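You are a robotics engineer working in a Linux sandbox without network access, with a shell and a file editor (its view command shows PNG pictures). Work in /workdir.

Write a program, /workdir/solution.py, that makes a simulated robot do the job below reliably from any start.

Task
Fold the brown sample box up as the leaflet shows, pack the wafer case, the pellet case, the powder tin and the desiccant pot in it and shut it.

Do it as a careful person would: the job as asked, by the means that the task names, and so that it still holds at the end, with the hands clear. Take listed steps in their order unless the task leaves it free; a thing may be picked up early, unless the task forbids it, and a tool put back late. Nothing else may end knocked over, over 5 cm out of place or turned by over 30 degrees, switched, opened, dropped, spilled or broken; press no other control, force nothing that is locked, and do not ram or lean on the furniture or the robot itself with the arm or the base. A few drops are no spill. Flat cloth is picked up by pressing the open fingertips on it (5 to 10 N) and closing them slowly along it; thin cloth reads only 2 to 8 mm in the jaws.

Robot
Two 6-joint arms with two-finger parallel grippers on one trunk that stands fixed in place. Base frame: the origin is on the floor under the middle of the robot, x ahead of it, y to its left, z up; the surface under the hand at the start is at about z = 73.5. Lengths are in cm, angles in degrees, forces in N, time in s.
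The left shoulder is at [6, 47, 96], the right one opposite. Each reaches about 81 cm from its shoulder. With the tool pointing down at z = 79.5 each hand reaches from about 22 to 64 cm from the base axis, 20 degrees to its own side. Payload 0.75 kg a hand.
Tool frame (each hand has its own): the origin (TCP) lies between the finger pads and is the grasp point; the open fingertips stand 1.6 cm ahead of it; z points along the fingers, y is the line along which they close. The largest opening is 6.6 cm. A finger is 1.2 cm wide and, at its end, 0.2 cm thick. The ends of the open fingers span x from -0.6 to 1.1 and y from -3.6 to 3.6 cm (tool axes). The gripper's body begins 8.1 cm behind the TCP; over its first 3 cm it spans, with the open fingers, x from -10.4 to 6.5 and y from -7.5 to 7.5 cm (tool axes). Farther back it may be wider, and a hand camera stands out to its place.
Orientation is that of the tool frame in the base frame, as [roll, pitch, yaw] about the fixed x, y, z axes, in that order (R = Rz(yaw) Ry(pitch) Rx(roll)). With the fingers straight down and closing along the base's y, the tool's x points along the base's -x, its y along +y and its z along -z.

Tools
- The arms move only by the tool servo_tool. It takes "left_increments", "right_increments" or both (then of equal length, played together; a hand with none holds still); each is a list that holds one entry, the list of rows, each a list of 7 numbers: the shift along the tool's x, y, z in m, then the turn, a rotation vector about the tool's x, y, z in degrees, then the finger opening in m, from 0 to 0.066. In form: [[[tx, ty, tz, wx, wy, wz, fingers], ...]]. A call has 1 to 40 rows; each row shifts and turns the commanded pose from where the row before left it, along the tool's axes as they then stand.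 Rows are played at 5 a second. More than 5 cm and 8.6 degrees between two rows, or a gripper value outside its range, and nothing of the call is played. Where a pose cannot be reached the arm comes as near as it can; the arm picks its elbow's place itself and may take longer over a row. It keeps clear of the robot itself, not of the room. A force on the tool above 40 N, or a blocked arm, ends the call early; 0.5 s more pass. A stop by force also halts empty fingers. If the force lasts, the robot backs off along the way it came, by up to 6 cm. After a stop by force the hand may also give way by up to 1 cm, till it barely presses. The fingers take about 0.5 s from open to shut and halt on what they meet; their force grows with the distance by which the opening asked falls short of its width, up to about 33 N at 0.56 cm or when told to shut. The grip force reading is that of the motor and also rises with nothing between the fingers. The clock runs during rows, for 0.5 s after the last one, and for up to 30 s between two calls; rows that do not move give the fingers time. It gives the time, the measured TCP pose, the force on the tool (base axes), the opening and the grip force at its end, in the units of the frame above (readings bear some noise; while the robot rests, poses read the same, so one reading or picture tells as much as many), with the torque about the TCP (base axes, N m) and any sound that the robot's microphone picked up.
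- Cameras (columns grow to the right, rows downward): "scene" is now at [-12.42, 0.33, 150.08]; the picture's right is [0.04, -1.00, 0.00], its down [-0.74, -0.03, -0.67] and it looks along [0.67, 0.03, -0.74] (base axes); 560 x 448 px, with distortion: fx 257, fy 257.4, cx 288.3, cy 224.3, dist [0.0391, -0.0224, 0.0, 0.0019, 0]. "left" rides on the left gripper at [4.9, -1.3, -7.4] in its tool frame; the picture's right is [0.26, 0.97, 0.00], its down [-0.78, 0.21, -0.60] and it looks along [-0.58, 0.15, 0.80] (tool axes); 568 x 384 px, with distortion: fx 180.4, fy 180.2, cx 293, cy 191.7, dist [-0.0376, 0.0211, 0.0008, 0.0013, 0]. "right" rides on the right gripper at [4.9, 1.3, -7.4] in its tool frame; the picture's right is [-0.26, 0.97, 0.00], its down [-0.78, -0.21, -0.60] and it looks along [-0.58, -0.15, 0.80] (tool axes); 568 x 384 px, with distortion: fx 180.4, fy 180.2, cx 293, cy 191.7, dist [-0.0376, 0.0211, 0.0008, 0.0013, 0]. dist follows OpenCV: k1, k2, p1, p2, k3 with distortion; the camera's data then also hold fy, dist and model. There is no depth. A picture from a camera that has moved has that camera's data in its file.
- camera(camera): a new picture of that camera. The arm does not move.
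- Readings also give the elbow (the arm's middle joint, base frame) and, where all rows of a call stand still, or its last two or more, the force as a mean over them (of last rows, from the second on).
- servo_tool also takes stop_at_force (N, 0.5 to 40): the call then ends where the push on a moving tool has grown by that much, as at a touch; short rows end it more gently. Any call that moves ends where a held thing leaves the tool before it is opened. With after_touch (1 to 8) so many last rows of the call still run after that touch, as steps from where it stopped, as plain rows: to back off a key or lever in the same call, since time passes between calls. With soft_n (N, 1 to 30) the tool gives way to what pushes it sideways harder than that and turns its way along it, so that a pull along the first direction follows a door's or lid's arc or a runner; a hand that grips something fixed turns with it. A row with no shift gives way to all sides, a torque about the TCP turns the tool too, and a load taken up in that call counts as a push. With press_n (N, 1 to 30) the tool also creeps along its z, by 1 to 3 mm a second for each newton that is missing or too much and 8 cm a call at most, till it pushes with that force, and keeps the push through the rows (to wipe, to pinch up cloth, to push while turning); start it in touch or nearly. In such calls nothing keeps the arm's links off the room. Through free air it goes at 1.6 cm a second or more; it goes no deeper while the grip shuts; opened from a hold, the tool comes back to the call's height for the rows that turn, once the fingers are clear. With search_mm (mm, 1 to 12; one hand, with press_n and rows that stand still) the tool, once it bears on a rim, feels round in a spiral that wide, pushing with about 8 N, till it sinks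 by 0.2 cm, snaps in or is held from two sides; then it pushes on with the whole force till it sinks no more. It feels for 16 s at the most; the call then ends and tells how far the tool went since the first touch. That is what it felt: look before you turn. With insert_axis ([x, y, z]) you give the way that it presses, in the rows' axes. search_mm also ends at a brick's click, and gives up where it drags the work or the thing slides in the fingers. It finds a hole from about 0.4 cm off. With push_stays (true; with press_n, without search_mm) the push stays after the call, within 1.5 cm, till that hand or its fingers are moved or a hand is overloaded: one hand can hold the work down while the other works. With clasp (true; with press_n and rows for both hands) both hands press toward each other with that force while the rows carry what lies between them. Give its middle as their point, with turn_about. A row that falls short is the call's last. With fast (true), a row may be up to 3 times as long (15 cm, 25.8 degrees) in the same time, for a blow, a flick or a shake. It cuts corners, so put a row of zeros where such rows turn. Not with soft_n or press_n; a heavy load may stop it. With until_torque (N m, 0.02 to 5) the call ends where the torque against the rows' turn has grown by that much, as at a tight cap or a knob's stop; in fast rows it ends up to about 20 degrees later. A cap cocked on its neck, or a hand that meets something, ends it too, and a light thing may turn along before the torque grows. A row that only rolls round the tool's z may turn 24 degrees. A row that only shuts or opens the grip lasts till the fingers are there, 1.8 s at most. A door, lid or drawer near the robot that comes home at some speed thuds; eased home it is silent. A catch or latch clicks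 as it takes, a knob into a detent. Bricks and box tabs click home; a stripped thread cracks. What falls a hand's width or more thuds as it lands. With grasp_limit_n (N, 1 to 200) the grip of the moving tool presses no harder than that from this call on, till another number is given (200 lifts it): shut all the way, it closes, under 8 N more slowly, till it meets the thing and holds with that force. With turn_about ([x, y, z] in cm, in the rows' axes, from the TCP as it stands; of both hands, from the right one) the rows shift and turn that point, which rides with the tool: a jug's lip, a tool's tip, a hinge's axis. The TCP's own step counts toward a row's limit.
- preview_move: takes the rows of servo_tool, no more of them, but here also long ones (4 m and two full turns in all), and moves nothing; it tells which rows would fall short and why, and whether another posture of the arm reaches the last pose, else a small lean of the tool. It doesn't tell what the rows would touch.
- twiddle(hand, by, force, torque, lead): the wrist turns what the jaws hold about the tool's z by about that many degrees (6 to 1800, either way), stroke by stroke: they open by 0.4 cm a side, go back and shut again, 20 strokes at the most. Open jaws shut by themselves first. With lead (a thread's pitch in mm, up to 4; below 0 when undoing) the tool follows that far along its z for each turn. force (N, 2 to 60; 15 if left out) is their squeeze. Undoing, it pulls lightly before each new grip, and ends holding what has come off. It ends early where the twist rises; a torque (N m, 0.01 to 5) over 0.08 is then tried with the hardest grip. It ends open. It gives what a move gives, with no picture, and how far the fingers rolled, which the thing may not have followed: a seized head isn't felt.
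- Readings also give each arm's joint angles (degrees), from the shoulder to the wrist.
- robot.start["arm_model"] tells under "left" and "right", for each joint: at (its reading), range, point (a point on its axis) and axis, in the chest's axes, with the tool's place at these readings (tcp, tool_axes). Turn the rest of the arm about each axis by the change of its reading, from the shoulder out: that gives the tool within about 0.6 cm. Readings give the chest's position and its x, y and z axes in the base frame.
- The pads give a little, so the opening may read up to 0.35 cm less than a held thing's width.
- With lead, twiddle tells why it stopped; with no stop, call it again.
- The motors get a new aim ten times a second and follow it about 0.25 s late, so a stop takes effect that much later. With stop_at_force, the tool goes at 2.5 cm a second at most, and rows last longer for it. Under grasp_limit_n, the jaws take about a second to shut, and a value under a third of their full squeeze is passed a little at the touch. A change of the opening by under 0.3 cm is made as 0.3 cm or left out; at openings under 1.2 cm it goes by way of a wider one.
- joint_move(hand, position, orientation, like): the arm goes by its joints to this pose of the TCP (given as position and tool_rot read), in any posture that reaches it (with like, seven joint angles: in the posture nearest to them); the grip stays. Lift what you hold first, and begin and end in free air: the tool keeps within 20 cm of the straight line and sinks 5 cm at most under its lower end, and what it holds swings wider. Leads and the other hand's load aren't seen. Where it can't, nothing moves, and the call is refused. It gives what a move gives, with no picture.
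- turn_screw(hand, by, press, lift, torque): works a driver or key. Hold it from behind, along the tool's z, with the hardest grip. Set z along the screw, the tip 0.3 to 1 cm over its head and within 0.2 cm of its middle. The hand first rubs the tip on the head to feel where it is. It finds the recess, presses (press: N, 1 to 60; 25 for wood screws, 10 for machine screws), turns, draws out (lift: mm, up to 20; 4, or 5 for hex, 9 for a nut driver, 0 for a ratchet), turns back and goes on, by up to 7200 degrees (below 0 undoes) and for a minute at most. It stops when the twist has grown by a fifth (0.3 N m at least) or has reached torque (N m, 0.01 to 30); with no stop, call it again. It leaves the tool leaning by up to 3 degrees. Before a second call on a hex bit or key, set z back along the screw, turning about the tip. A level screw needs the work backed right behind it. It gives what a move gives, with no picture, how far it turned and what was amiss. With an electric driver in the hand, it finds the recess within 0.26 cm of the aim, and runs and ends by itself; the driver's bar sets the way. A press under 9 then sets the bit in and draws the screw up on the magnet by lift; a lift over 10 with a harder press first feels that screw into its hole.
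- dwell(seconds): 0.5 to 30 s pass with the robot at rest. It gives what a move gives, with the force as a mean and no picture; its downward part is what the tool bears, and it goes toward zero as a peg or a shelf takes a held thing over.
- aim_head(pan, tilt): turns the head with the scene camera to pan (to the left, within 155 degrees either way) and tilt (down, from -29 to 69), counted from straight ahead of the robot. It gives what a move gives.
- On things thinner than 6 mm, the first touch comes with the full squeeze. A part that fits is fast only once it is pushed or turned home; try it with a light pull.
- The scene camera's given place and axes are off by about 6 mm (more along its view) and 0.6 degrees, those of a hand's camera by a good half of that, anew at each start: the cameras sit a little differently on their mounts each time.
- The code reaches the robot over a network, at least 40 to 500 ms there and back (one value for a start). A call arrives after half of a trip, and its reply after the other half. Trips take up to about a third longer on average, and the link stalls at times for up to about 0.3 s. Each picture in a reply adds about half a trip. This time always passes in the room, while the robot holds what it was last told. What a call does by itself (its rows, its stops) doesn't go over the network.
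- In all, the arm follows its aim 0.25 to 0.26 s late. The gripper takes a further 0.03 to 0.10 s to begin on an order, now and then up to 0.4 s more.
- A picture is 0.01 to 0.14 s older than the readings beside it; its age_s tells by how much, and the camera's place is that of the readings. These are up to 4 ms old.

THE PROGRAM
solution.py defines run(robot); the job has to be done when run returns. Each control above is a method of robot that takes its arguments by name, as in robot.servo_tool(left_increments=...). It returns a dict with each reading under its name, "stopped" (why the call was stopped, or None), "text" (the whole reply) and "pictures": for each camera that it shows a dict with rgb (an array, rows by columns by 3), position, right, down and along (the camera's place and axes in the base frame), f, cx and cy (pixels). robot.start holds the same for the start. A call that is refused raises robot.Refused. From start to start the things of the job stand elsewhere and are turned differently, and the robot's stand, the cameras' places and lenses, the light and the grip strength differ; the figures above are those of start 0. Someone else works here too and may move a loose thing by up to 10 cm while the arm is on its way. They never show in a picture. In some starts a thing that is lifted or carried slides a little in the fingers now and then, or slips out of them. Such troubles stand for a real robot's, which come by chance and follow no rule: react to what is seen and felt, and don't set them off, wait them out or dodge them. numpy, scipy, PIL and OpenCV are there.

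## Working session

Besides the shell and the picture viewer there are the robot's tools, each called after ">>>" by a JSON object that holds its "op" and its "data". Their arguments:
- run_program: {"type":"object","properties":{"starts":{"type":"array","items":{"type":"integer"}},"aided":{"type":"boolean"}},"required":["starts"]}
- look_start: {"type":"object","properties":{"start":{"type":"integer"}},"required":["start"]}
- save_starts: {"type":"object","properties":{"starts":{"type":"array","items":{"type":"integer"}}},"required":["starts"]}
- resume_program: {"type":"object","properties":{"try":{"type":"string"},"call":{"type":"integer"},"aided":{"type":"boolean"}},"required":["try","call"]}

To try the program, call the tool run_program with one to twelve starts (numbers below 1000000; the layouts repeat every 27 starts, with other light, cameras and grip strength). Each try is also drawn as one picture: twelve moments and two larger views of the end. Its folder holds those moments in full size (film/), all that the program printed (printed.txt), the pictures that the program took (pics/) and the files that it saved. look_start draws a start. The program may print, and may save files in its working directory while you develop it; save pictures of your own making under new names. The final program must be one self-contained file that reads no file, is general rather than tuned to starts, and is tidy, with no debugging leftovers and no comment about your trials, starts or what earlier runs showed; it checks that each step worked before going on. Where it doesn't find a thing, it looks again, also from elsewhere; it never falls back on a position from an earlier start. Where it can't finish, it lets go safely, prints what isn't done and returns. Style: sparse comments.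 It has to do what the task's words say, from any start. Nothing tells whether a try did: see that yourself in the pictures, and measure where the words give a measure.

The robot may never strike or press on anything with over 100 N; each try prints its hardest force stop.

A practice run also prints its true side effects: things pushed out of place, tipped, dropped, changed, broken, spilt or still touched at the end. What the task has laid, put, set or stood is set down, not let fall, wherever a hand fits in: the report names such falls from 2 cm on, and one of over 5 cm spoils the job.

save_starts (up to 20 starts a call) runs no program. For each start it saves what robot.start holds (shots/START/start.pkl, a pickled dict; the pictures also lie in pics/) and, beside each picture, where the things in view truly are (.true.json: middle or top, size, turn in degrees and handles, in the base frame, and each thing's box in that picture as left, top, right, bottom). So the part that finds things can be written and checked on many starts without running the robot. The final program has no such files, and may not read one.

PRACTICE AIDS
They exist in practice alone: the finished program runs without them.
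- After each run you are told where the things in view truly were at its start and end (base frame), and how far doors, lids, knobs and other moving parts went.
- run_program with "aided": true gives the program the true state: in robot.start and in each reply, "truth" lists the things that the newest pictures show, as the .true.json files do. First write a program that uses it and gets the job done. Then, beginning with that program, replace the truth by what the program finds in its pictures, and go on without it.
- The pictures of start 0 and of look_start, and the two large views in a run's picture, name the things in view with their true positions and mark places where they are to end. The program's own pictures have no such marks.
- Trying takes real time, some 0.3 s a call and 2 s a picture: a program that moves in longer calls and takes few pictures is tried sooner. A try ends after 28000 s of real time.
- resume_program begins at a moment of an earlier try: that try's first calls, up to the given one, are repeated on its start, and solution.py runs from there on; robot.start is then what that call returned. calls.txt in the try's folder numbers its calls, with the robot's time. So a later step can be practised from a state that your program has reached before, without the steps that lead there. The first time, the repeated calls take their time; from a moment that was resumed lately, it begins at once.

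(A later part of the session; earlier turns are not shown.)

```bash
cd /workdir && sed -n 1,420p job.py
```

```text
# ---------------------------------------------------------------- at the table

# For the calibration: how far the camera swings outward, the hand tilts back and outward, and its height.
SURVEY = ((20, 0, 10, 16), (0, -5, 35, 8), (-15, 25, 5, 7), (45, -15, -5, 9),
          (90, 25, 10, 7), (100, -22, 28, 8), (80, 0, 0, 11), (30, 10, 25, 6))
NAMES = {-1: 'near ', 1: 'far '}


def anywhere(name, low=.1, high=110):
    return [{name: a} for a in np.arange(low, high, 9)]


class Bench:
    """The hands, the eyes and the box. The `fore` hand works at the box's front, the `aft` hand at its lid."""

    def __init__(self, robot):
        self.robot, self.body = robot, Body(robot)
        self.eyes, self.move = Eyes(self.body), self.body.move
        self.box, self.doubts = None, []

    def axes(self):
        return self.box.axes.T[:2]

    def across(self, arm, lean=0., tilt=0.):
        """Hand axes that close across the box and lean to the arm's own end of it."""
        U, V = self.axes()
        return hand(U, tilt, V if arm is self.aft else -V, lean)

    def along(self, arm, tilt):
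        """Hand axes that close along the box and tilt to the arm's own end of it."""
        U, V = self.axes()
        return hand(V if arm is self.aft else -V, tilt, -U, 0)

    def handy(self, v, span):
        """The u, within `span`, at which the arms reach the box best at v."""
        return np.clip(42 - self.box.at(0, v)[0], -span, span)

    def rise(self, arm, height):
        p = arm.aimed()[0]
        return [Way(rows=2)] * bool(arm.push.any()) + [Way([p[0], p[1], max(p[2], TABLE + height)], give=35)]

    def withdraw(self, arm):
        """Takes a hand up and to its own end of the box."""
        v = -12 if arm is self.fore else 30 if self.box.angle['front'] > 78 else 24
        spot = self.box.at(self.handy(v, 3) - 2, v, 12)
        return arm, self.rise(arm, 11) + [Way(spot, self.along(arm, 22), step=4.5, give=35)]

    def part(self):
        self.move(self.withdraw(self.fore), self.withdraw(self.aft), grasp_limit_n=200)
        self.body.settle()

    def aside(self):
        self.move(*[(arm, self.rise(arm, 14) + [Way([32, arm.shoulder[1], 96], DOWN, 6.6, step=4.5, give=30)])
                    for arm in self.body.arms], grasp_limit_n=200)
        self.body.settle()

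    def let_go(self):
        """Eases off, opens the fingers and backs out along them."""
        plans = []
        for arm in self.body.arms:
            p, R = arm.aimed()
            back = 7 * R[:, 2] * (p[2] < TABLE + 20)
            plans.append((arm, [Way(rows=2), Way(gap=arm.opening + 1.5, rows=2), Way(p - back, step=2, give=40)]))
        self.move(*plans)

    def scenes(self):
        """Pictures of the table with the hands aside: straight on, then with the head turned to either side."""
        self.aside()
        yield self.eyes.take(self.eyes.head)[0]
        pan, tilt = self.robot.start['head pan, tilt']
        for swing in 20, -20:
            self.body.call('aim_head', pan=pan + swing, tilt=tilt)
            view = self.eyes.take(self.eyes.head)[0]
            self.body.call('aim_head', pan=pan, tilt=tilt)
            yield view

    def find_box(self):
        for scene in self.scenes():
            if self.box and self.eyes.follow(self.box, [scene], self.doubts, .8):
                return scene
            found = self.eyes.search(scene, self.box, self.doubts[0] if self.doubts else [])
            if self.eyes.follow(found, [scene], self.doubts):
                self.box = found
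                self.fore, self.aft = (self.body.right, self.body.left)[::found.lid]
                return scene
        raise Failed('the box is not to be seen')

    def look(self, expected=()):
        self.box.angle.update(expected)
        if not self.eyes.follow(self.box, self.eyes.take(*self.eyes.holders), self.doubts):
            raise Failed('the box is not where it was')
        return self.box.angle

    def survey(self, swing, back, out, height):
        plans = []
        for arm, v in (self.fore, -9), (self.aft, 21):
            R = turn([arm.sign * out, -back, 0]) @ rz(arm.sign * swing) @ DOWN
            sight = R @ [-.25, 0, 1]
            best = self.box.at(self.handy(v, 6), v) + sight / sight[2] * height
            for p in np.linspace(best, [40, -28 * arm.sign, best[2]], 11):
                if arm.reach(p, R, give=0) is not None:
                    break
            plans.append((arm, [Way(p, R, 6.6, step=4.5)]))
        self.move(*plans)
        return self.eyes.take(*self.body.arms)

    def calibrate(self):
        """Learns where the hands and cameras truly are, from many views of the flat blank."""
        self.box = None
        self.find_box()
        before = self.box.corners()
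        views = [view for pose in SURVEY for view in self.survey(*pose)]
        views.append(self.find_box())
        if np.abs(self.box.corners() - before).max() > .4:
            return False
        share = self.eyes.fit(self.box, views, (4, 3, 2, 1.2, .7, .4, .25, .25), learn=True)
        for arm in self.body.arms:
            self.eyes.sight_fingers(arm, [view for view in views if view.holder is arm])
        self.edge = bare_table(views[-1])[2]
        return share > .8

    def place(self, work):
        """Where the box lies best within both arms' reach for a piece of work."""
        x, y, yaw = {'near side': (np.clip(self.edge + 15.5, 43, 48), -3, 0),
                     'walls': (41.5, -6.2, -5),
                     'far wing': (41.5, -12.5, 8),
                     'near wing': (np.clip(self.edge + 14.3, 44, 47.3), -16.5, 0),
                     'packing': (42, -4, 0)}[work]
        return Box(x, y * self.box.lid, yaw * self.box.lid, self.box.lid)

    def prop(self, arm, u, v, tilt, force=18):
        """Bears down on the card with shut fingers."""
        at = self.box.at
        return arm, self.rise(arm, 9) + [Way(at(u, v, 9), self.along(arm, tilt), 0, give=30), Way(rows=2),
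                                         Way(at(u, v, 1.5), give=30), Way(at(u, v, CARD + .1), step=.5),
                                         Way(push=-force * UP, rows=4)]

    def shift(self, work, within=1.):
        """Slides the box to its place under two fingertips. An arm that pushes outward jams if it bears hard."""
        goal = self.place(work)
        for _ in range(3):
            if max(np.linalg.norm(goal.at(0, v) - self.box.at(0, v)) for v in (-8, 22)) < within:
                return
            holds = [(arm, self.handy(v, 4), v) for arm, v in ((self.fore, -1 if self.box.angle['front'] else -10.5),
                                                               (self.aft, 20))]
            self.move(*[self.prop(arm, u, v, 17, 7) for arm, u, v in holds])
            boxes = [Box(*pose, goal.lid) for pose in np.linspace(self.box.pose, goal.pose, 6)]
            plans = []
            for arm, u, v in holds:
                path = [box.at(u, v, arm.tip()[2] - TABLE) for box in boxes]
                pull = (path[-1] - path[0]) / max(np.linalg.norm(path[-1] - path[0]), 1)
                push = (7 - 3 * pull @ unit(path[0] - arm.shoulder)) * (.6 * pull - UP)
                plans.append((arm, [Way(p, self.along(arm, 17), push=push, rows=2, give=30) for p in path] +
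                              [Way(push=push, rows=2)]))
            self.move(*plans)
            self.box.pose = goal.pose.copy()
            self.part()
            self.look()


# ---------------------------------------------------------------- folding

FRONT = [dict(front=f, top=t, inner=i) for f, t, i in (
    (.1, .1, .1), (.1, 4, 8), (20, 4, 7), (35, 5, 7), (37, 33, 6), (45, 45, 25), (50, 45, 60), (90, 88, 92))]
LID = [dict(back=b, lid=a) for b, a in (
    (.1, .1), (10, 3), (17, 2), (26, 2), (42, 4), (46, 25), (46, 46), (65, 55), (80, 65), (88, 80), (90, 90))]


def rest(angle):
    """The angle that a crease springs back to."""
    return .555 * angle - 4.2


class Folding(Bench):
    def pinch_up(self, arm, squeeze, hinge, out, side, length, angle):
        """One finger stands beside a flat flap's crease, the other takes it by its edge, and the hand tips over."""
        hinge, out, side = self.box.at(*hinge), self.box.axes @ [*out, 0], self.box.axes @ [*side, 0]
        gap, press = min(6.6, length + 2.2), -21 * UP
        R, beside = hand(out, 5.5, side, 0), hinge + (length + .45) * out
        outer, inner = finger(R, out, gap), finger(R, -out, gap)
        self.move((arm, self.rise(arm, 7) + [Way(beside + 7 * UP, R, gap, point=outer), Way(beside + 1.6 * UP, point=outer),
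                                             Way(beside + .8 * UP, step=.4, point=outer)]), grasp_limit_n=200)
        arm.trim()
        self.move((arm, [Way(beside, step=.3, point=outer), Way(push=press, rows=4, point=outer)]))

        # The outer fingertip has to skim the table, to meet an edge that is so thin.
        table, tilt = arm.tip(outer), -.5
        foot = table - gap * out + CARD * UP
        for _ in range(4):
            self.move((arm, [Way(foot, hand(out, tilt, side, 0), push=press, rows=3, point=inner)]))
            foot, excess = arm.tip(inner), arm.tip(outer)[2] - table[2] - .07
            if abs(excess) < .05:
                break
            tilt += atan2(excess, gap)
        self.move((arm, [Way(gap=length - .5, push=press), Way(push=press, rows=5)]), grasp_limit_n=squeeze)
        inner = finger(R, -out, arm.opening)
        foot, last = arm.tip(inner), -atan2(length * sin(angle), arm.opening - length + length * cos(angle))
        for tilt, rows in zip(np.linspace(tilt, last, 7)[1:], (4, 3, 3, 3, 3, 3)):
            self.move((arm, [Way(foot, hand(out, tilt, side, 0), push=press - 4 * out, rows=rows, point=inner)]))
            if arm.grip < 2:
                break
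        held, foot = arm.grip > 2, arm.tip(inner)
        self.move((arm, [Way(push=press / 4, rows=2, point=inner), Way(gap=length + 1.6, point=inner),
                         Way(foot + UP + .4 * out, point=inner), Way(foot + 3 * UP + 1.5 * out, rows=2, point=inner)]))
        return held

    def start_flap(self, arm, started, *where):
        """Creases a flat flap, so that its edge stays off the table; `started` is how it then stands."""
        for squeeze in 9, 7, 11:
            if sum(self.box.angle[name] for name in started) > 7:
                break
            held = self.pinch_up(arm, squeeze, *where)
            self.part()
            self.look(started if held else ())
        return sum(self.box.angle[name] for name in started) > 7

    def go_under(self, arm, edge, out, R, gap, low=0.):
        """Brings the outer fingertip near a raised edge, and gives the ways that take it underneath."""
        outer, spot = finger(R, out, gap), edge - (.7 * (edge[2] - TABLE) - low) * UP
        self.move((arm, [Way(spot + 1.2 * out + 6 * UP, R, gap, point=outer), Way(spot + 1.2 * out + 1.5 * UP, point=outer),
                         Way(spot + 1.2 * out + .7 * UP, step=.4, point=outer)]))
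        arm.trim()
        return [Way(spot + 1.2 * out, step=.35, point=outer), Way(spot - .7 * out, push=-1.5 * out, step=.5, point=outer)]

    def sweep(self, arm, name, hinge, out, side, length, top, more, early, late):
        """Bends a started flap over to `top` degrees, with `more` force at the last; the hand's tilt and lean go
        from `early` to `late`."""
        hinge, out, side = self.box.at(*hinge), self.box.axes @ [*out, 0], self.box.axes @ [*side, 0]
        R, S = (hand(out, tilt, side, lean) for tilt, lean in (early, late))
        start, low = min(self.box.angle[name], 40), .45 * sin(early[1])
        gap = 4 * (start < 40)
        outer = finger(R, out, gap)

        def arc(a, force, R=None, step=.6, r=length - 1.15):
            normal = cos(a) * UP - sin(a) * out
            return Way(hinge + (.12 + low * abs(cos(a))) * UP + r * (cos(a) * out + sin(a) * UP) - .12 * normal, R,
                       push=force * normal, step=step, point=outer)
        ways = self.go_under(arm, hinge + length * (cos(start) * out + sin(start) * UP), out, R, gap, low)
        self.move((arm, ways + [arc(22, 3, step=.5, r=length - .9), arc(38, 4), arc(60, 4, S)]))
        self.move((arm, [arc(a, 5) for a in np.linspace(60, top - 24, 6)[1:]] +
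                   [arc(top, 5 + more, step=.4), arc(top, 5 + more)]), firm=True)
        back = [arc(a, force, step=1.5) for a, force in zip(np.linspace(top, rest(top) - 25, 5)[1:], (2, 1, 0, 0))]
        self.move((arm, back + [Way(back[-1].p + 5 * UP, point=outer)]))

    def fold_flap(self, arm, name, prop, pinch_at, hinge, out, side, length, top, more, early, late):
        """Starts a flap if it lies flat, then bends it far enough over to stand by itself; gives its angle."""
        if not self.start_flap(arm, {name: 14}, pinch_at, out, side, length, 37):
            return 0
        A = self.box.axes
        over = self.box.at(*np.add(hinge, np.multiply(out, length - 1)), 7)
        self.move((arm, [Way(over, hand(A @ [*out, 0], early[0], A @ [*side, 0], early[1]))]))
        self.move(self.prop(self.aft if arm is self.fore else self.fore, *prop))
        self.sweep(arm, name, hinge, out, side, length, top, more, early, late)
        self.move(self.withdraw(arm))
        self.part()
        return self.look({name: rest(top - 8)})[name]

    def fold_side(self, s):
        name = NAMES[s] + 'side'
        self.doubts = [anywhere(name)] + [anywhere(NAMES[s] + ear, -36.1, 10) for ear in ('front ear', 'back ear')]
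        self.shift('walls' if s > 0 else 'near side')
        tilts = ((22, 28), (10, 25)) if s > 0 else ((26, 5), (5, 15))
        return self.fold_flap(self.fore, name, (-2 * s, 5, 35), (8.1 * s, -5.5), (8.1 * s, -4.5), (s, 0), (0, -1),
                              4.85, 156, 13, *tilts) > 68

    def fold_wing(self, s):
        name = NAMES[s] + 'wing'
        self.doubts = [anywhere(name)]
        self.shift(name)
        tilts = ((22, 28), (10, 28)) if s > 0 else ((26, 10), (8, 20))
        return self.fold_flap(self.aft, name, (-2.5 * s, 16.5, 22, 22), (7.75 * s, 23), (7.75 * s, 23), (s, 0), (0, 1),
                              3.95, 178, 7, *tilts) > 88 - 2 * self.tries

    def fold_lid_flap(self):
        """Leaves the flap short of square, so that its spring holds the lid shut."""
        self.doubts = [anywhere('flap')]
        self.shift('near wing', 2)
        return self.fold_flap(self.aft, 'flap', (0, 15, 22, 22), (-3, 26.7), (-3, 26.7), (0, 1), (-1, 0),
                              3.98, 110, 0, (30, 0), (28, 0)) > 46

    def fold_ear(self, arm, s, top):
        end, name = (1, NAMES[s] + 'back ear') if arm is self.aft else (-1, NAMES[s] + 'front ear')
        side = {NAMES[s] + 'side': max(self.box.angle[NAMES[s] + 'side'], 80)}
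        start = 50 if self.box.angle[name] > 70 else -60

        def spot(a):
            return self.box.on(name, [s * 11.1, end * 11.4, -.5], **side, **{name: a})
        ways = self.rise(arm, 8) + [Way(spot(start) + 5 * UP, self.across(arm, 30, -15 if s > 0 else 0), 0),
                                    Way(spot(start), step=1.5)]
        self.move((arm, ways + [Way(spot(a), step=1.2) for a in np.arange(top, start, -21)[::-1]]))
        self.move((arm, [Way(spot(a), step=2) for a in np.linspace(150, 65, 5)] + [Way(spot(65) + 5 * UP)]))
        self.box.angle[name] = 84

    def nudge(self, s):
        """Takes up the slack that folding the ears has left in a side's crease."""
        name = NAMES[s] + 'side'

        def spot(a, clear=.4):
            return self.box.on(name, [s * 12, -4.5, -clear], **{name: a})
        self.move((self.fore, self.rise(self.fore, 8) + [
            Way(spot(55, 2.6) + 5 * UP, self.across(self.fore, 25, -6 * s), 0), Way(spot(55, 2.6) + UP, step=1.5),
            Way(spot(75), step=1.5), Way(spot(97), step=.6), Way(spot(65, 1), step=1), Way(spot(65, 1) + 5 * UP)]))

    def fold_ears(self, which):
        names = {s: NAMES[s] + which + ' ear' for s in (1, -1)}
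        self.doubts = [anywhere(side + 'side', 55, 100) for side in NAMES.values()]
        self.doubts += [anywhere(name, -36.1, 100) for name in names.values()]
        self.shift('walls', 2)
        back = which == 'back'
        self.move(self.prop(self.fore, 0, -5, 35) if back else self.prop(self.aft, 0, 3.3, 35))
        for s, name in names.items():
            if self.box.angle[name] < 60:
                self.fold_ear(self.aft if back else self.fore, s, 170)
                if not back:
                    self.nudge(s)
        self.part()
        angle = self.look()
        return min(angle[name] for name in names.values()) >= 60

    def brace(self):
        """Clamps the near side and bears down, which holds the box and stops the front wall."""
        arm, at = self.aft, self.box.at
        self.move((arm, self.rise(arm, 9) + [
            Way(at(-10, 2, 8), self.across(arm, 32, -15), 5), Way(at(-8.9, 1, 2.8), step=1.5),
            Way(at(-8.4, .5, 1.3), gap=3, rows=2), Way(gap=0, rows=6), Way(rows=2),
            Way(at(-8.2, .5, .6), push=-18 * UP, rows=4)]), grasp_limit_n=25)

    def stand_side(self):
        self.move((self.aft, [Way(self.box.at(-8.1, .5, .6), self.across(self.aft, 32, 1), push=self.aft.push, rows=6)]))

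    def on_wall(self, front, top, inner, tilt, gap, force, towards=1, r=3.4, clear=0., step=.8):
        """A fingertip on the outer face of the inner wall, r from its crease."""
        V, R, a = self.axes()[1], self.along(self.fore, tilt), front + top + inner
        return Way(self.box.on('inner', [3.5, -13.2 - r, -.25 - clear], front=front, top=top, inner=inner), R, gap,
                   force * (cos(a) * UP + sin(a) * V), step=step, point=finger(R, towards * V, gap))

    def raise_front(self):
        """Lifts the front wall by the inner wall's edge, and creases the wall's top.

        A short lever sees to it that the top's crease gives, and not the inner wall's beside it."""
        arm, at, V = self.fore, self.box.at, self.axes()[1]

        def push(front, top, force, gap=6.6, r=1.6, **options):
            return self.on_wall(front, top, 11, 32, gap, force, -1, r, **options)
        ways = self.go_under(arm, self.box.on('inner', [3.5, -17.8, -CARD / 2]), -V, self.along(arm, 32), 4)
        self.move((arm, ways + [push(8, 2, 1, 4, 3.6), push(24, 3, 1, 4, 2.8), push(45, 4, 1.5, 5), push(78, 6, 2)]))
        self.stand_side()
        self.move((arm, [push(90, 20, 6, step=.4), push(90, 52, 7, step=.4)]))
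        self.move((arm, [push(90, 72, 8, step=.3), push(89, 92, 9, step=.3), push(89, 92, 9)]))
        self.move((arm, [push(88, 55, 1), push(75, 40, 0, step=1.2), push(36, 36, 0, clear=1, step=1.5),
                         push(36, 36, 0, r=6.5, clear=1, step=2), Way(at(3.5, -18, 10))]))

    def roll_front(self):
        """Rolls the inner wall over the ears and down, till the fingers are astride the double wall."""
        arm, push = self.fore, self.on_wall
        self.move((arm, [push(40, 30, 10, 42, 4.5, 0, clear=2, step=2), push(47, 40, 10, 42, 4.5, 0),
                         push(70, 50, 12, 40, 5, 2), push(88, 55, 15, 32, 6, 4)]), grasp_limit_n=200)
        for way in push(88, 80, 20, 20, 6, 6), push(85, 90, 35, 10, 5, 7), push(87, 90, 58, 3, 3.2, 7):
            self.move((arm, [way]))

    def roll_again(self):
        """The same for an inner wall that is bent already: it is not pressed till the front wall is up."""
        arm, V = self.fore, self.axes()[1]

        def push(front, r, tilt, gap, force, back=0):
            R = self.along(arm, tilt)
            return Way(self.box.on('front', [3.5, -7.68 - r, -.15], front=front) - back * R[:, 2], R, gap,
                       force[0] * V - force[1] * UP, step=2 if back else .8, point=finger(R, -V, gap))
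        self.move((arm, [push(42, 3.8, 48, 6.6, (0, 0), 5), push(42, 3.8, 48, 6.6, (0, 0), .5), push(70, 3.6, 42, 6.6, (1, 0)),
                         push(90, 3.3, 36, 6, (2, 0))]), grasp_limit_n=200)
        for way in push(90, 2.6, 31, 5, (2, 0)), push(90, 2, 22, 4.3, (2, 2)), push(90, 1.6, 10, 3.2, (2, 2)):
            self.move((arm, [way]))

    def seat_front(self):
        """Squeezes the double wall by its foot, and presses it down till its tabs click into their slots."""
        arm, at, V, heard = self.fore, self.box.at, self.axes()[1], self.body.clicks
        for _ in range(4):
            if arm.opening > 1.3:
                self.move((arm, [Way(at(3.5, -6.5, .9), self.along(arm, 0), 2.8, 2 * V, rows=2, step=.8)]))
            self.move((arm, [Way(at(3.5, -7.33, 1), gap=0, push=2 * V, rows=4),
                             Way(at(3.5, -7.33, 1.7), push=2 * V + 3 * UP, rows=3), Way(push=2 * V + 3 * UP, rows=2)]),
                      grasp_limit_n=200)
            if arm.opening < 1.3:
                self.move((arm, [Way(at(3.5, -7.33, .8), push=2 * V - 22 * UP, rows=6), Way(push=2 * V - 22 * UP)]),
                          firm=True, grasp_limit_n=14)
            if self.body.clicks >= heard + 2:
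                break
        self.move((arm, [Way(push=-4 * UP, rows=2), Way(gap=3, rows=4), Way(at(3.5, -7.33, 8))]))

    def locked(self):
        angle = self.box.angle
        return angle['front'] > 78 and angle['top'] + angle['inner'] > 150

    def lock_front(self):
        arm, locked = self.fore, self.locked()
        self.doubts = [FRONT] + [anywhere(side + 'side', 45, 100) for side in NAMES.values()]
        if self.box.angle['front'] < 12:
            self.shift('walls', 1.5)
            if not self.start_flap(arm, FRONT[1], (0, -13.2), (0, -1), (-1, 0), 4.6, 42):
                return False
        self.move((arm, [Way(self.box.at(3.5, -19, 10), self.along(arm, 32))]))
        self.brace()
        rolled = self.box.angle['inner'] > 40
        if self.box.angle['top'] < 20 and not rolled:
            self.raise_front()
            if self.look(FRONT[4])['front'] < 25:
                return False
        else:
            self.stand_side()
        if locked:
            self.move((arm, [Way(self.box.at(3.5, -7.33, 9), self.along(arm, 0), 2.6), Way(self.box.at(3.5, -7.33, 3), step=1)]))
        else:
            self.move((arm, [Way(self.box.at(3.5, -19, 7), self.along(arm, 40))]))
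            self.roll_again() if rolled else self.roll_front()
        self.seat_front()
        if self.body.clicks or locked:
            self.move((arm, [Way(self.box.at(1.5, -7.15, 7), self.across(arm, 3), 5), Way(self.box.at(1.5, -7.15, 5), step=.5),
                             Way(push=-24 * UP, rows=6), Way(push=-24 * UP, rows=2)]), firm=True)
```

```bash
cd /workdir && sed -n 420,780p job.py
```

```text
                             Way(push=-24 * UP, rows=6), Way(push=-24 * UP, rows=2)]), firm=True)
        self.move(self.withdraw(arm))
        self.move((self.aft, [Way(rows=2), Way(gap=3, rows=2), Way(self.box.at(-8.1, 3, 9))]))
        self.part()
        self.look({**FRONT[-1], 'near side': 88, 'far side': 88})
        return self.locked() and (self.body.clicks >= 2 or locked)

    def lean_on_ridge(self):
        at, V = self.box.at, self.axes()[1]
        self.move((self.fore, self.rise(self.fore, 8) + [
            Way(at(0, -7, 7.5), self.along(self.fore, 46), 0), Way(at(0, -6.5, 6), step=1), Way(at(0, -6.5, 5.1), step=.4),
            Way(push=2 * V - 16 * UP, rows=4)]))

    def tuck_ears(self):
        """Bends the back ears square, now that the sides are firm, to make way for the back wall."""
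        self.doubts = []
        if not self.box.angle['back']:
            self.shift('packing')
        self.lean_on_ridge()
        for s in 1, -1:
            self.fold_ear(self.aft, s, 173)
        self.part()
        self.look()
        return True

    def on_lid(self, back, lid, tilt, gap, r, force, clear=0., step=1.2):
        """The lower fingertip on the outer face of the lid, r from its crease."""
        V, R, a = self.axes()[1], self.along(self.aft, tilt), back + lid
        return Way(self.box.on('lid', [-2, 12.4 + r, -.25 - clear], back=back, lid=lid), R, gap,
                   force * (cos(a) * UP - sin(a) * V), step=step, point=finger(R, V, gap))

    def lift_lid(self):
        """Lifts the lid by its near wing, so that it stays off the table."""
        arm, V = self.aft, self.axes()[1]

        def spot(a):
            return self.box.on('near wing', [-9.4, 21.5, 0], back=.78 * a, lid=.22 * a, **{'near wing': 93})
        self.move((arm, [Way(spot(0) + 8 * UP, self.across(arm, 10, 4), 3), Way(spot(0), step=1.5), Way(gap=0, rows=4), Way(rows=2)] +
                   [Way(spot(a), self.across(arm, 10 - a / 2, 4), push=1.5 * UP, step=1) for a in (10, 25, 40, 52)]),
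                  grasp_limit_n=8)
        self.move((arm, [Way(spot(22), self.across(arm, 0, 4), step=1.5), Way(gap=3, rows=2), Way(spot(22) + 7 * UP - 2 * V),
                         Way(self.box.at(0, 31, 15), self.along(arm, 30))]))

    def take_lid(self):
        """Ways that get the raised end of the lid between the aft hand's fingers, and push it half way up."""
        back, lid = self.box.angle['back'], self.box.angle['lid']
        return ([self.on_lid(back, lid, 40, 6.6, r, 0, 1, 2.5) for r in (22, 12.8)] +
                [self.on_lid(a, 9, 42, 6.6, 12.6, 1) for a in np.arange(54, back + 6, -15)[::-1]])

    def raise_back(self):
        at, V, fore, aft, push = self.box.at, self.axes()[1], self.fore, self.aft, self.on_lid
        self.doubts = [LID]
        self.move((fore, [Way(at(0, -7.33, 9), self.along(fore, -3), 2.6), Way(at(0, -7.33, 3.6), step=1.5), Way(gap=0, rows=4),
                          Way(rows=2), Way(push=3 * V - 15 * UP, rows=4)]), grasp_limit_n=30)
        if self.box.angle['back'] + self.box.angle['lid'] < 10:
            self.lift_lid()
            self.look(LID[1])
        if self.box.angle['back'] + self.box.angle['lid'] >= 10:
            self.move((aft, self.take_lid() + [push(*a, 42, 6.6, 12.6, 1) for a in ((73, 13), (89, 16))]), grasp_limit_n=200)
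            self.move((aft, [push(68, 12, 40, 6.6, 13, 0, step=2)] + [push(41, 3, 40, 6.6, r, 0, 1, 2) for r in (13, 22)]))
            self.box.angle.update(LID[4])
        self.move((fore, [Way(rows=2), Way(gap=2.6, rows=2)]))
        self.part()
        return self.look()['back'] > 20

    def astride(self, lid, flap, r, force, gap=None, tilt=None, clear=0., step=1.):
        """One fingertip on the lid, r from its crease, the other on the flap."""
        V = self.axes()[1]
        top = self.box.on('lid', [1.5, 12.4 + r, -.15], back=89, lid=lid)
        span = top - self.box.on('flap', [1.5, 29.5, -.15], back=89, lid=lid, flap=flap)
        gap = np.linalg.norm(span) if gap is None else gap
        R = self.along(self.fore, atan2(span[2], span @ V) if tilt is None else tilt)
        return Way(top + clear * (UP - V / 7), R, gap, force[0] * V - force[1] * UP, step=step, point=finger(R, V, gap))

    def swing_lid(self):
        """The aft hand swings the lid over and hands it to the fore hand, which bends the flap in."""
        at, V, fore, aft, push, pinch = self.box.at, self.axes()[1], self.fore, self.aft, self.on_lid, self.astride
        self.lean_on_ridge()
        self.move((aft, self.take_lid() + [push(*a, 1.5) for a in ((70, 12, 46, 6.6, 12.5), (89, 18, 54, 6.6, 12.2),
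                                                                   (90, 38, 57, 6.6, 11.5), (90, 46, 57, 0, 10.5))]))
        self.move((fore, [Way(rows=2), Way(at(0, -11, 8)), Way(at(1.5, -12, 16), self.along(fore, 20)),
                          pinch(55, 73, 12.3, (0, 0), 6.6, 12, 4, 2.5)]))
        self.move((aft, [push(90, 55, 55, 0, 10.3, 1.8)]))
        self.move((fore, [pinch(55, 73, 12.3, (0, 1), 6.6, 12), pinch(64, 73, 12.3, (0, 1.5), 6.6, 12)]))
        self.move((aft, [push(90, 55, 55, 0, 9, 0, 1.5), Way(at(1.5, 11, 9), self.along(aft, 40), step=2),
                         Way(at(1.5, 10, 3.6), step=2), Way(at(1.5, 8.1, 3.6), push=-V, step=.5)]))
        self.move((fore, [pinch(64, 60, 12.2, (0, 1.5)), pinch(65, 85, 12, (1.5, 2), step=.3),
                          pinch(67, 110, 11.8, (2, 3), step=.25)]),
                  (aft, [Way(push=-V, rows=3), Way(at(1.5, 8.1, 3.6), push=-2 * V, rows=5)]), grasp_limit_n=200)
        self.move((fore, [pinch(80, 110, 11.6, (2, 3), step=.5)]))
        self.move((fore, [pinch(82, 90, 11.6, (1, 3), 4.2, 18), pinch(84, 90, 11.6, (0, 4), 4.2, 0)]))

    def shut_lid(self):
        self.doubts, press = [LID], self.astride
        if self.box.angle['back'] + self.box.angle['lid'] < 155:
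            self.swing_lid()
        else:
            self.move((self.fore, [press(84, 90, 11.6, (0, 0), 3.4, 0, 4, 3)]))
        self.move((self.fore, [press(85, 90, 11.6, (0, 4), 3.4, 0), press(91, 90, 11.6, (0, 8), 3.4, 0, step=.4),
                               press(91, 90, 11.6, (0, 8), 3.4, 0)]))
        self.move((self.fore, [Way(rows=2), Way(self.box.at(0, -10, 13))]), (self.aft, [Way(rows=2), Way(self.box.at(0, 16, 11))]))
        self.part()
        angle = self.look({**LID[-1], 'flap': 85})
        return angle['back'] + angle['lid'] > 175 - self.tries


# ---------------------------------------------------------------- packing

GRIP = TIP - [0, 0, .7]
SLOTS = ((-2.8, 3.7), (3.2, 3.7), (-2.8, -2.3), (3.2, -2.3))


class Packing(Bench):
    def __init__(self, robot):
        super().__init__(robot)
        self.spots, self.yaws, self.packed = {}, {}, {}
        self.mistaken = {name: [] for name in THINGS}

    def sight(self, view, name, centre, half, least, scale=.1):
        """Looks for a thing in a picture, and notes where it is."""
        others = [spot for other, spot in self.spots.items() if other != name]
        score, spot, yaw = find_thing(view, self.box, name, centre, half, others + self.mistaken[name], scale)
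        if score > least:
            self.spots[name], self.yaws[name] = spot, yaw
        return score > least

    def sweeps(self):
        """Pictures of the table from the hands, and the point that each one is aimed at."""
        for arm in self.body.arms:
            for x, y in (36, 55), (50, 45), (52, 24), (36, 26), (45, 8):
                spot = np.array([x, -arm.sign * y, TABLE + 16])
                self.move((arm, [Way(spot, rz(atan2(*(spot - arm.shoulder)[1::-1])) @ DOWN, 6.6, step=4.5, give=30)]))
                yield self.eyes.take(arm)[0], spot + [5, 0, 0]
            self.aside()

    def take_stock(self, scene):
        """Finds the things that are still to pack."""
        self.table = bare_table(scene)
        missing = [name for name in THINGS if name not in self.packed]
        boxed = {name: self.spots[name] for name in missing if name in self.spots and self.inside(name)}
        for name in missing:
            self.spots.pop(name, None)
        for view in itertools.chain([scene], itertools.islice(self.scenes(), 1, None)):
            missing = [name for name in missing if not self.sight(view, name, (51, 2), (24, 62), .42, .2)]
            if not missing:
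                return
        for view, centre in self.sweeps():
            missing = [name for name in missing if not self.sight(view, name, centre, (18, 14), .48)]
            if not missing:
                return self.aside()
        for name in missing:
            if name not in boxed:
                raise Failed('the %s is not to be seen' % name)
            self.spots[name] = boxed[name]

    def grip(self, name, arm, direct):
        """The handiest hand axes to take a thing with; if it goes `direct` into the box, upright and by its width."""
        spot, (length, width) = self.spots[name], THINGS[name][:2]
        home = atan2(*(arm.shoulder - spot)[1::-1])
        step = 30 if not width else 180 if direct and length != width else 90
        walls = [p for p in self.box.rim() if p[2] > TABLE + 1]
        grips = []
        for lean in (10, 14, 18) if direct else range(5, 41, 5):
            for swing in wrap(np.arange(0, 360, step) + (self.yaws[name] - home if width else 0)):
                side, across = rz(home + swing).T[:2]
                R = hand(across, 0, side, lean)
                if abs(swing) < 95 and arm.reach(self.hold(spot, R) - .3 * (UP + side), R, GRIP, 0) is not None:
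                    tips = spot + np.outer([-4, 4], across)
                    room = min([np.linalg.norm((tips - p)[:, :2], axis=1).min() - 3 * (n in THINGS)
                                for n, p in [*self.spots.items(), *enumerate(walls)] if n != name], default=9)
                    grips.append((abs(swing) / 60 + abs(lean - self.lean(arm)) / 10 + 3 * max(1.5 - room, 0), R))
        return min(grips, key=lambda g: g[0])[1] if grips else None

    @staticmethod
    def hold(spot, R):
        """Where the grip goes for a thing that stands on the table."""
        return np.array([spot[0], spot[1], TABLE + 1.15 + .45 * np.hypot(*R[:2, 2])])

    def lean(self, arm):
        return 18 if arm is self.aft else 10

    def plan(self, name, packing):
        """The arm and hand axes to take a thing with, and whether it can go into the box like that."""
        arms = self.body.arms[::1 if sum(p[1] > self.spots[name][1] for p in self.spots.values()) < 2 else -1]
        for arm, direct in itertools.product(arms, (packing, False)):
            R = self.grip(name, arm, direct)
            if R is not None:
                return arm, R, direct
        raise Failed('the %s is out of reach' % name)

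    def approach(self, name, packing):
        """Hovers over a thing till the hand's own picture has it where it was thought to be."""
        last = None
        for _ in range(4):
            arm, R, direct = self.plan(name, packing)
            if last not in (None, arm):
                self.aside()
            spot, yaw, last = self.spots[name], self.yaws[name], arm
            self.move((arm, self.rise(arm, 10) + [Way(self.hold(spot, R) + 9 * UP, R, 6.6, step=4.5, point=GRIP),
                                                  Way(self.hold(spot, R) + 6.5 * UP, point=GRIP)]))
            view = self.eyes.take(arm)[0]
            if not (self.sight(view, name, spot, (12, 12), .45) or self.sight(view, name, spot, (3, 3), .33)):
                self.mistaken[name] = self.mistaken[name][-1:] + [spot]
                raise Failed('the %s is not where it was' % name)
            plan = self.plan(name, packing)
            if plan[0] is arm and np.linalg.norm(self.spots[name] - spot) < 1.5 and np.linalg.norm(rotvec(plan[1] @ R.T)) < 25:
                break
        self.mistaken[name] = []
        return plan

    def holds(self, arm, name):
        return any(size and abs(arm.opening + .15 - size) < .55 for size in THINGS[name][:2])

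    def carry(self, name, arm, R, goal, S, height):
        """Takes a thing up and sets it down at `goal`, turned to the hand axes S; it goes low but for the last stretch."""
        def way(p=None, R=None, **options):
            return Way(p, R, point=GRIP, give=6, **options)

        def set_down(p):
            self.move((arm, [way(p + UP, step=1.5), way(p, push=-3 * UP, step=.4), way(push=-3 * UP)]))
            held = self.holds(arm, name)
            self.move((arm, [way(gap=arm.opening + .8, rows=2), Way(p + 7 * UP, step=1.5, point=GRIP)]))
            return held
        start = self.hold(self.spots[name], R)
        self.move((arm, [way(start + 3 * UP, R, step=2), way(start, step=1), way(),
                         way(gap=(THINGS[name][1] or THINGS[name][0]) - 1.5, rows=4), way(rows=2)]), grasp_limit_n=12)
        if not self.holds(arm, name):
            raise Failed('the fingers missed the %s' % name)
        path = np.linspace(start, goal, 25)
        walls = np.array([p for p in self.box.rim() if p[2] > TABLE + 1] + [[0, 0, 0]])
        near = np.linalg.norm((path[:, None] - walls)[..., :2], axis=2).min(1) < 9
        climb = max(near.argmax() - 2, 0) if near.any() else 24
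        swing = atan2(*(goal - arm.shoulder)[1::-1]) - atan2(*(start - arm.shoulder)[1::-1])
        half = rz(swing * climb / 24) @ turn(rotvec(rz(-swing) @ S @ R.T) * climb / 24) @ R
        try:
            self.move((arm, [way(start + 3.2 * UP, step=2), way(path[climb] + 3.2 * UP, half),
                             way(path[climb] + height * UP), way(goal + height * UP, S)]), laden=True)
            if not self.holds(arm, name) or not set_down(goal):
                raise Failed('the %s slipped' % name)
        except Failed:
            if arm.grip > 3 and self.holds(arm, name):
                here = arm.aimed(GRIP)[0]
                self.move((arm, [Way([*here[:2], start[2] + height], point=GRIP), Way(start + height * UP, R, point=GRIP)]))
                set_down(start)
            raise
        finally:
            self.spots[name][:2] = arm.tip(GRIP)[:2]

    def clearance(self, spots):
        """How far spots lie outside all that the box and the fingers are yet to pass over."""
        boxes = [self.box]
        if not self.box.angle['front']:
            boxes += [self.place('near side'), self.place('walls')]
        corners = np.vstack([box.corners() for box in boxes] + [self.place('packing').corners()] +
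                            [self.place('walls').at(3.5, -22)] * (not self.locked()))
        hull = ConvexHull(corners[:, :2]).equations
        return (np.asarray(spots)[..., :2] @ hull[:, :2].T + hull[:, 2]).max(-1)

    def park(self, name, arm, R):
        """Moves a thing to a bare spot that is out of the way and within easy reach."""
        spots, room, _ = self.table
        spot, reach = self.spots[name], np.linalg.norm((spots - arm.shoulder)[:, :2], axis=1)
        others = [np.linalg.norm((spots - p)[:, :2], axis=1) for other, p in self.spots.items() if other != name]
        lack = np.maximum([7 - self.clearance(spots), 6 - room, 10 - np.min(others, 0), reach - 50, 35 - reach,
                           35 - spots[:, 0]], 0).sum(0)
        goal = spots[(30 * lack + np.linalg.norm((spots - spot)[:, :2], axis=1)).argmin()]
        S = rz(wrap(atan2(*(arm.shoulder - goal)[1::-1]) - atan2(R[1, 0], R[0, 0]))) @ R
        self.carry(name, arm, R, self.hold(goal, R), S, 7.5 if self.box.angle['near side'] else 3.2)

    def make_room(self):
        """Clears the things out of the box's way."""
        for _ in range(8):
            self.take_stock(self.find_box())
            crowding = [name for name in THINGS if name not in self.packed and not self.inside(name)
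                        and self.clearance(self.spots[name]) < 4.5]
            if not crowding:
                return True
            name = max(crowding, key=lambda name: self.clearance(self.spots[name]))
            arm, R, _ = self.approach(name, False)
            self.park(name, arm, R)

    def inside(self, name):
        u, v, _ = (self.spots[name] - self.box.at(0, 0)) @ self.box.axes
        return self.locked() and abs(u) < 6.5 and abs(v) < 6

    def pack(self, name):
        self.doubts = []
        free = set(SLOTS) - set(self.packed.values())
        if not self.inside(name):
            arm, R, direct = self.approach(name, True)
            if not direct:
                self.park(name, arm, R)
                return False
            wide = (THINGS[name][1] or THINGS[name][0]) > 4
            slot = min(free, key=lambda s: 2 * ((s[1] > 0) != (arm is self.aft)) + ((s[0] < 0) != wide))
            self.move(self.withdraw(self.aft if arm is self.fore else self.fore))
            self.carry(name, arm, R, self.hold(self.box.at(*slot), R) + CARD * UP, self.across(arm, self.lean(arm)), 6.5)
        self.move(*[(arm, self.rise(arm, 10) + [Way(self.box.at(-2, v, 10), self.along(arm, 22), 6.6)])
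                    for arm, v in ((self.fore, -10), (self.aft, 12))])
        self.look()
        if self.inside(name):
            self.packed[name] = min(free, key=lambda s: np.linalg.norm(self.box.at(*s) - self.spots[name]))
        return name in self.packed


# ---------------------------------------------------------------- the job

class Job(Folding, Packing):
    def regroup(self, step):
        """Gets clear after a mishap, and sees afresh how things stand."""
        self.let_go()
        if step not in (self.calibrate, self.make_room):
            self.make_room()
            self.part()
            self.look()

    def until(self, step, *arguments):
        """Repeats a step till its own check is met."""
        upset = False
        for self.tries in range(7):
            try:
                if upset:
                    self.regroup(step)
                upset = False
                if step(*arguments):
                    return True
            except Failed as trouble:
                upset = True
                print('Trying again:', trouble)
        return False

    def ready(self):
        self.part()
        return bool(self.look())

    def run(self):
        steps = [('find the blank', self.calibrate), ('make room', self.make_room), ('get ready', self.ready),
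                 ('fold the near side up', self.fold_side, -1), ('fold the far side up', self.fold_side, 1),
                 ('fold the back ears in', self.fold_ears, 'back'), ('fold the front ears in', self.fold_ears, 'front'),
                 ('lock the front wall', self.lock_front),
                 ('fold the far wing up', self.fold_wing, 1), ('fold the near wing up', self.fold_wing, -1),
                 ('fold the flap up', self.fold_lid_flap), ('square the back ears', self.tuck_ears),
                 *[('pack the ' + name, self.pack, name)
                   for name in ('wafer case', 'pellet case', 'powder tin', 'desiccant pot')],
                 ('raise the back wall', self.raise_back), ('shut the lid', self.shut_lid)]
        while steps and self.until(*steps[0][1:]):
            steps.pop(0)
        try:
            if steps:
                self.let_go()
            self.aside()
        except Failed as trouble:
            steps.append(('take the hands away (%s)' % trouble,))
        print('Not done: ' + '; '.join(step[0] for step in steps) if steps else 'The box is folded, packed and shut.')


def run(robot):
    Job(robot).run()
```

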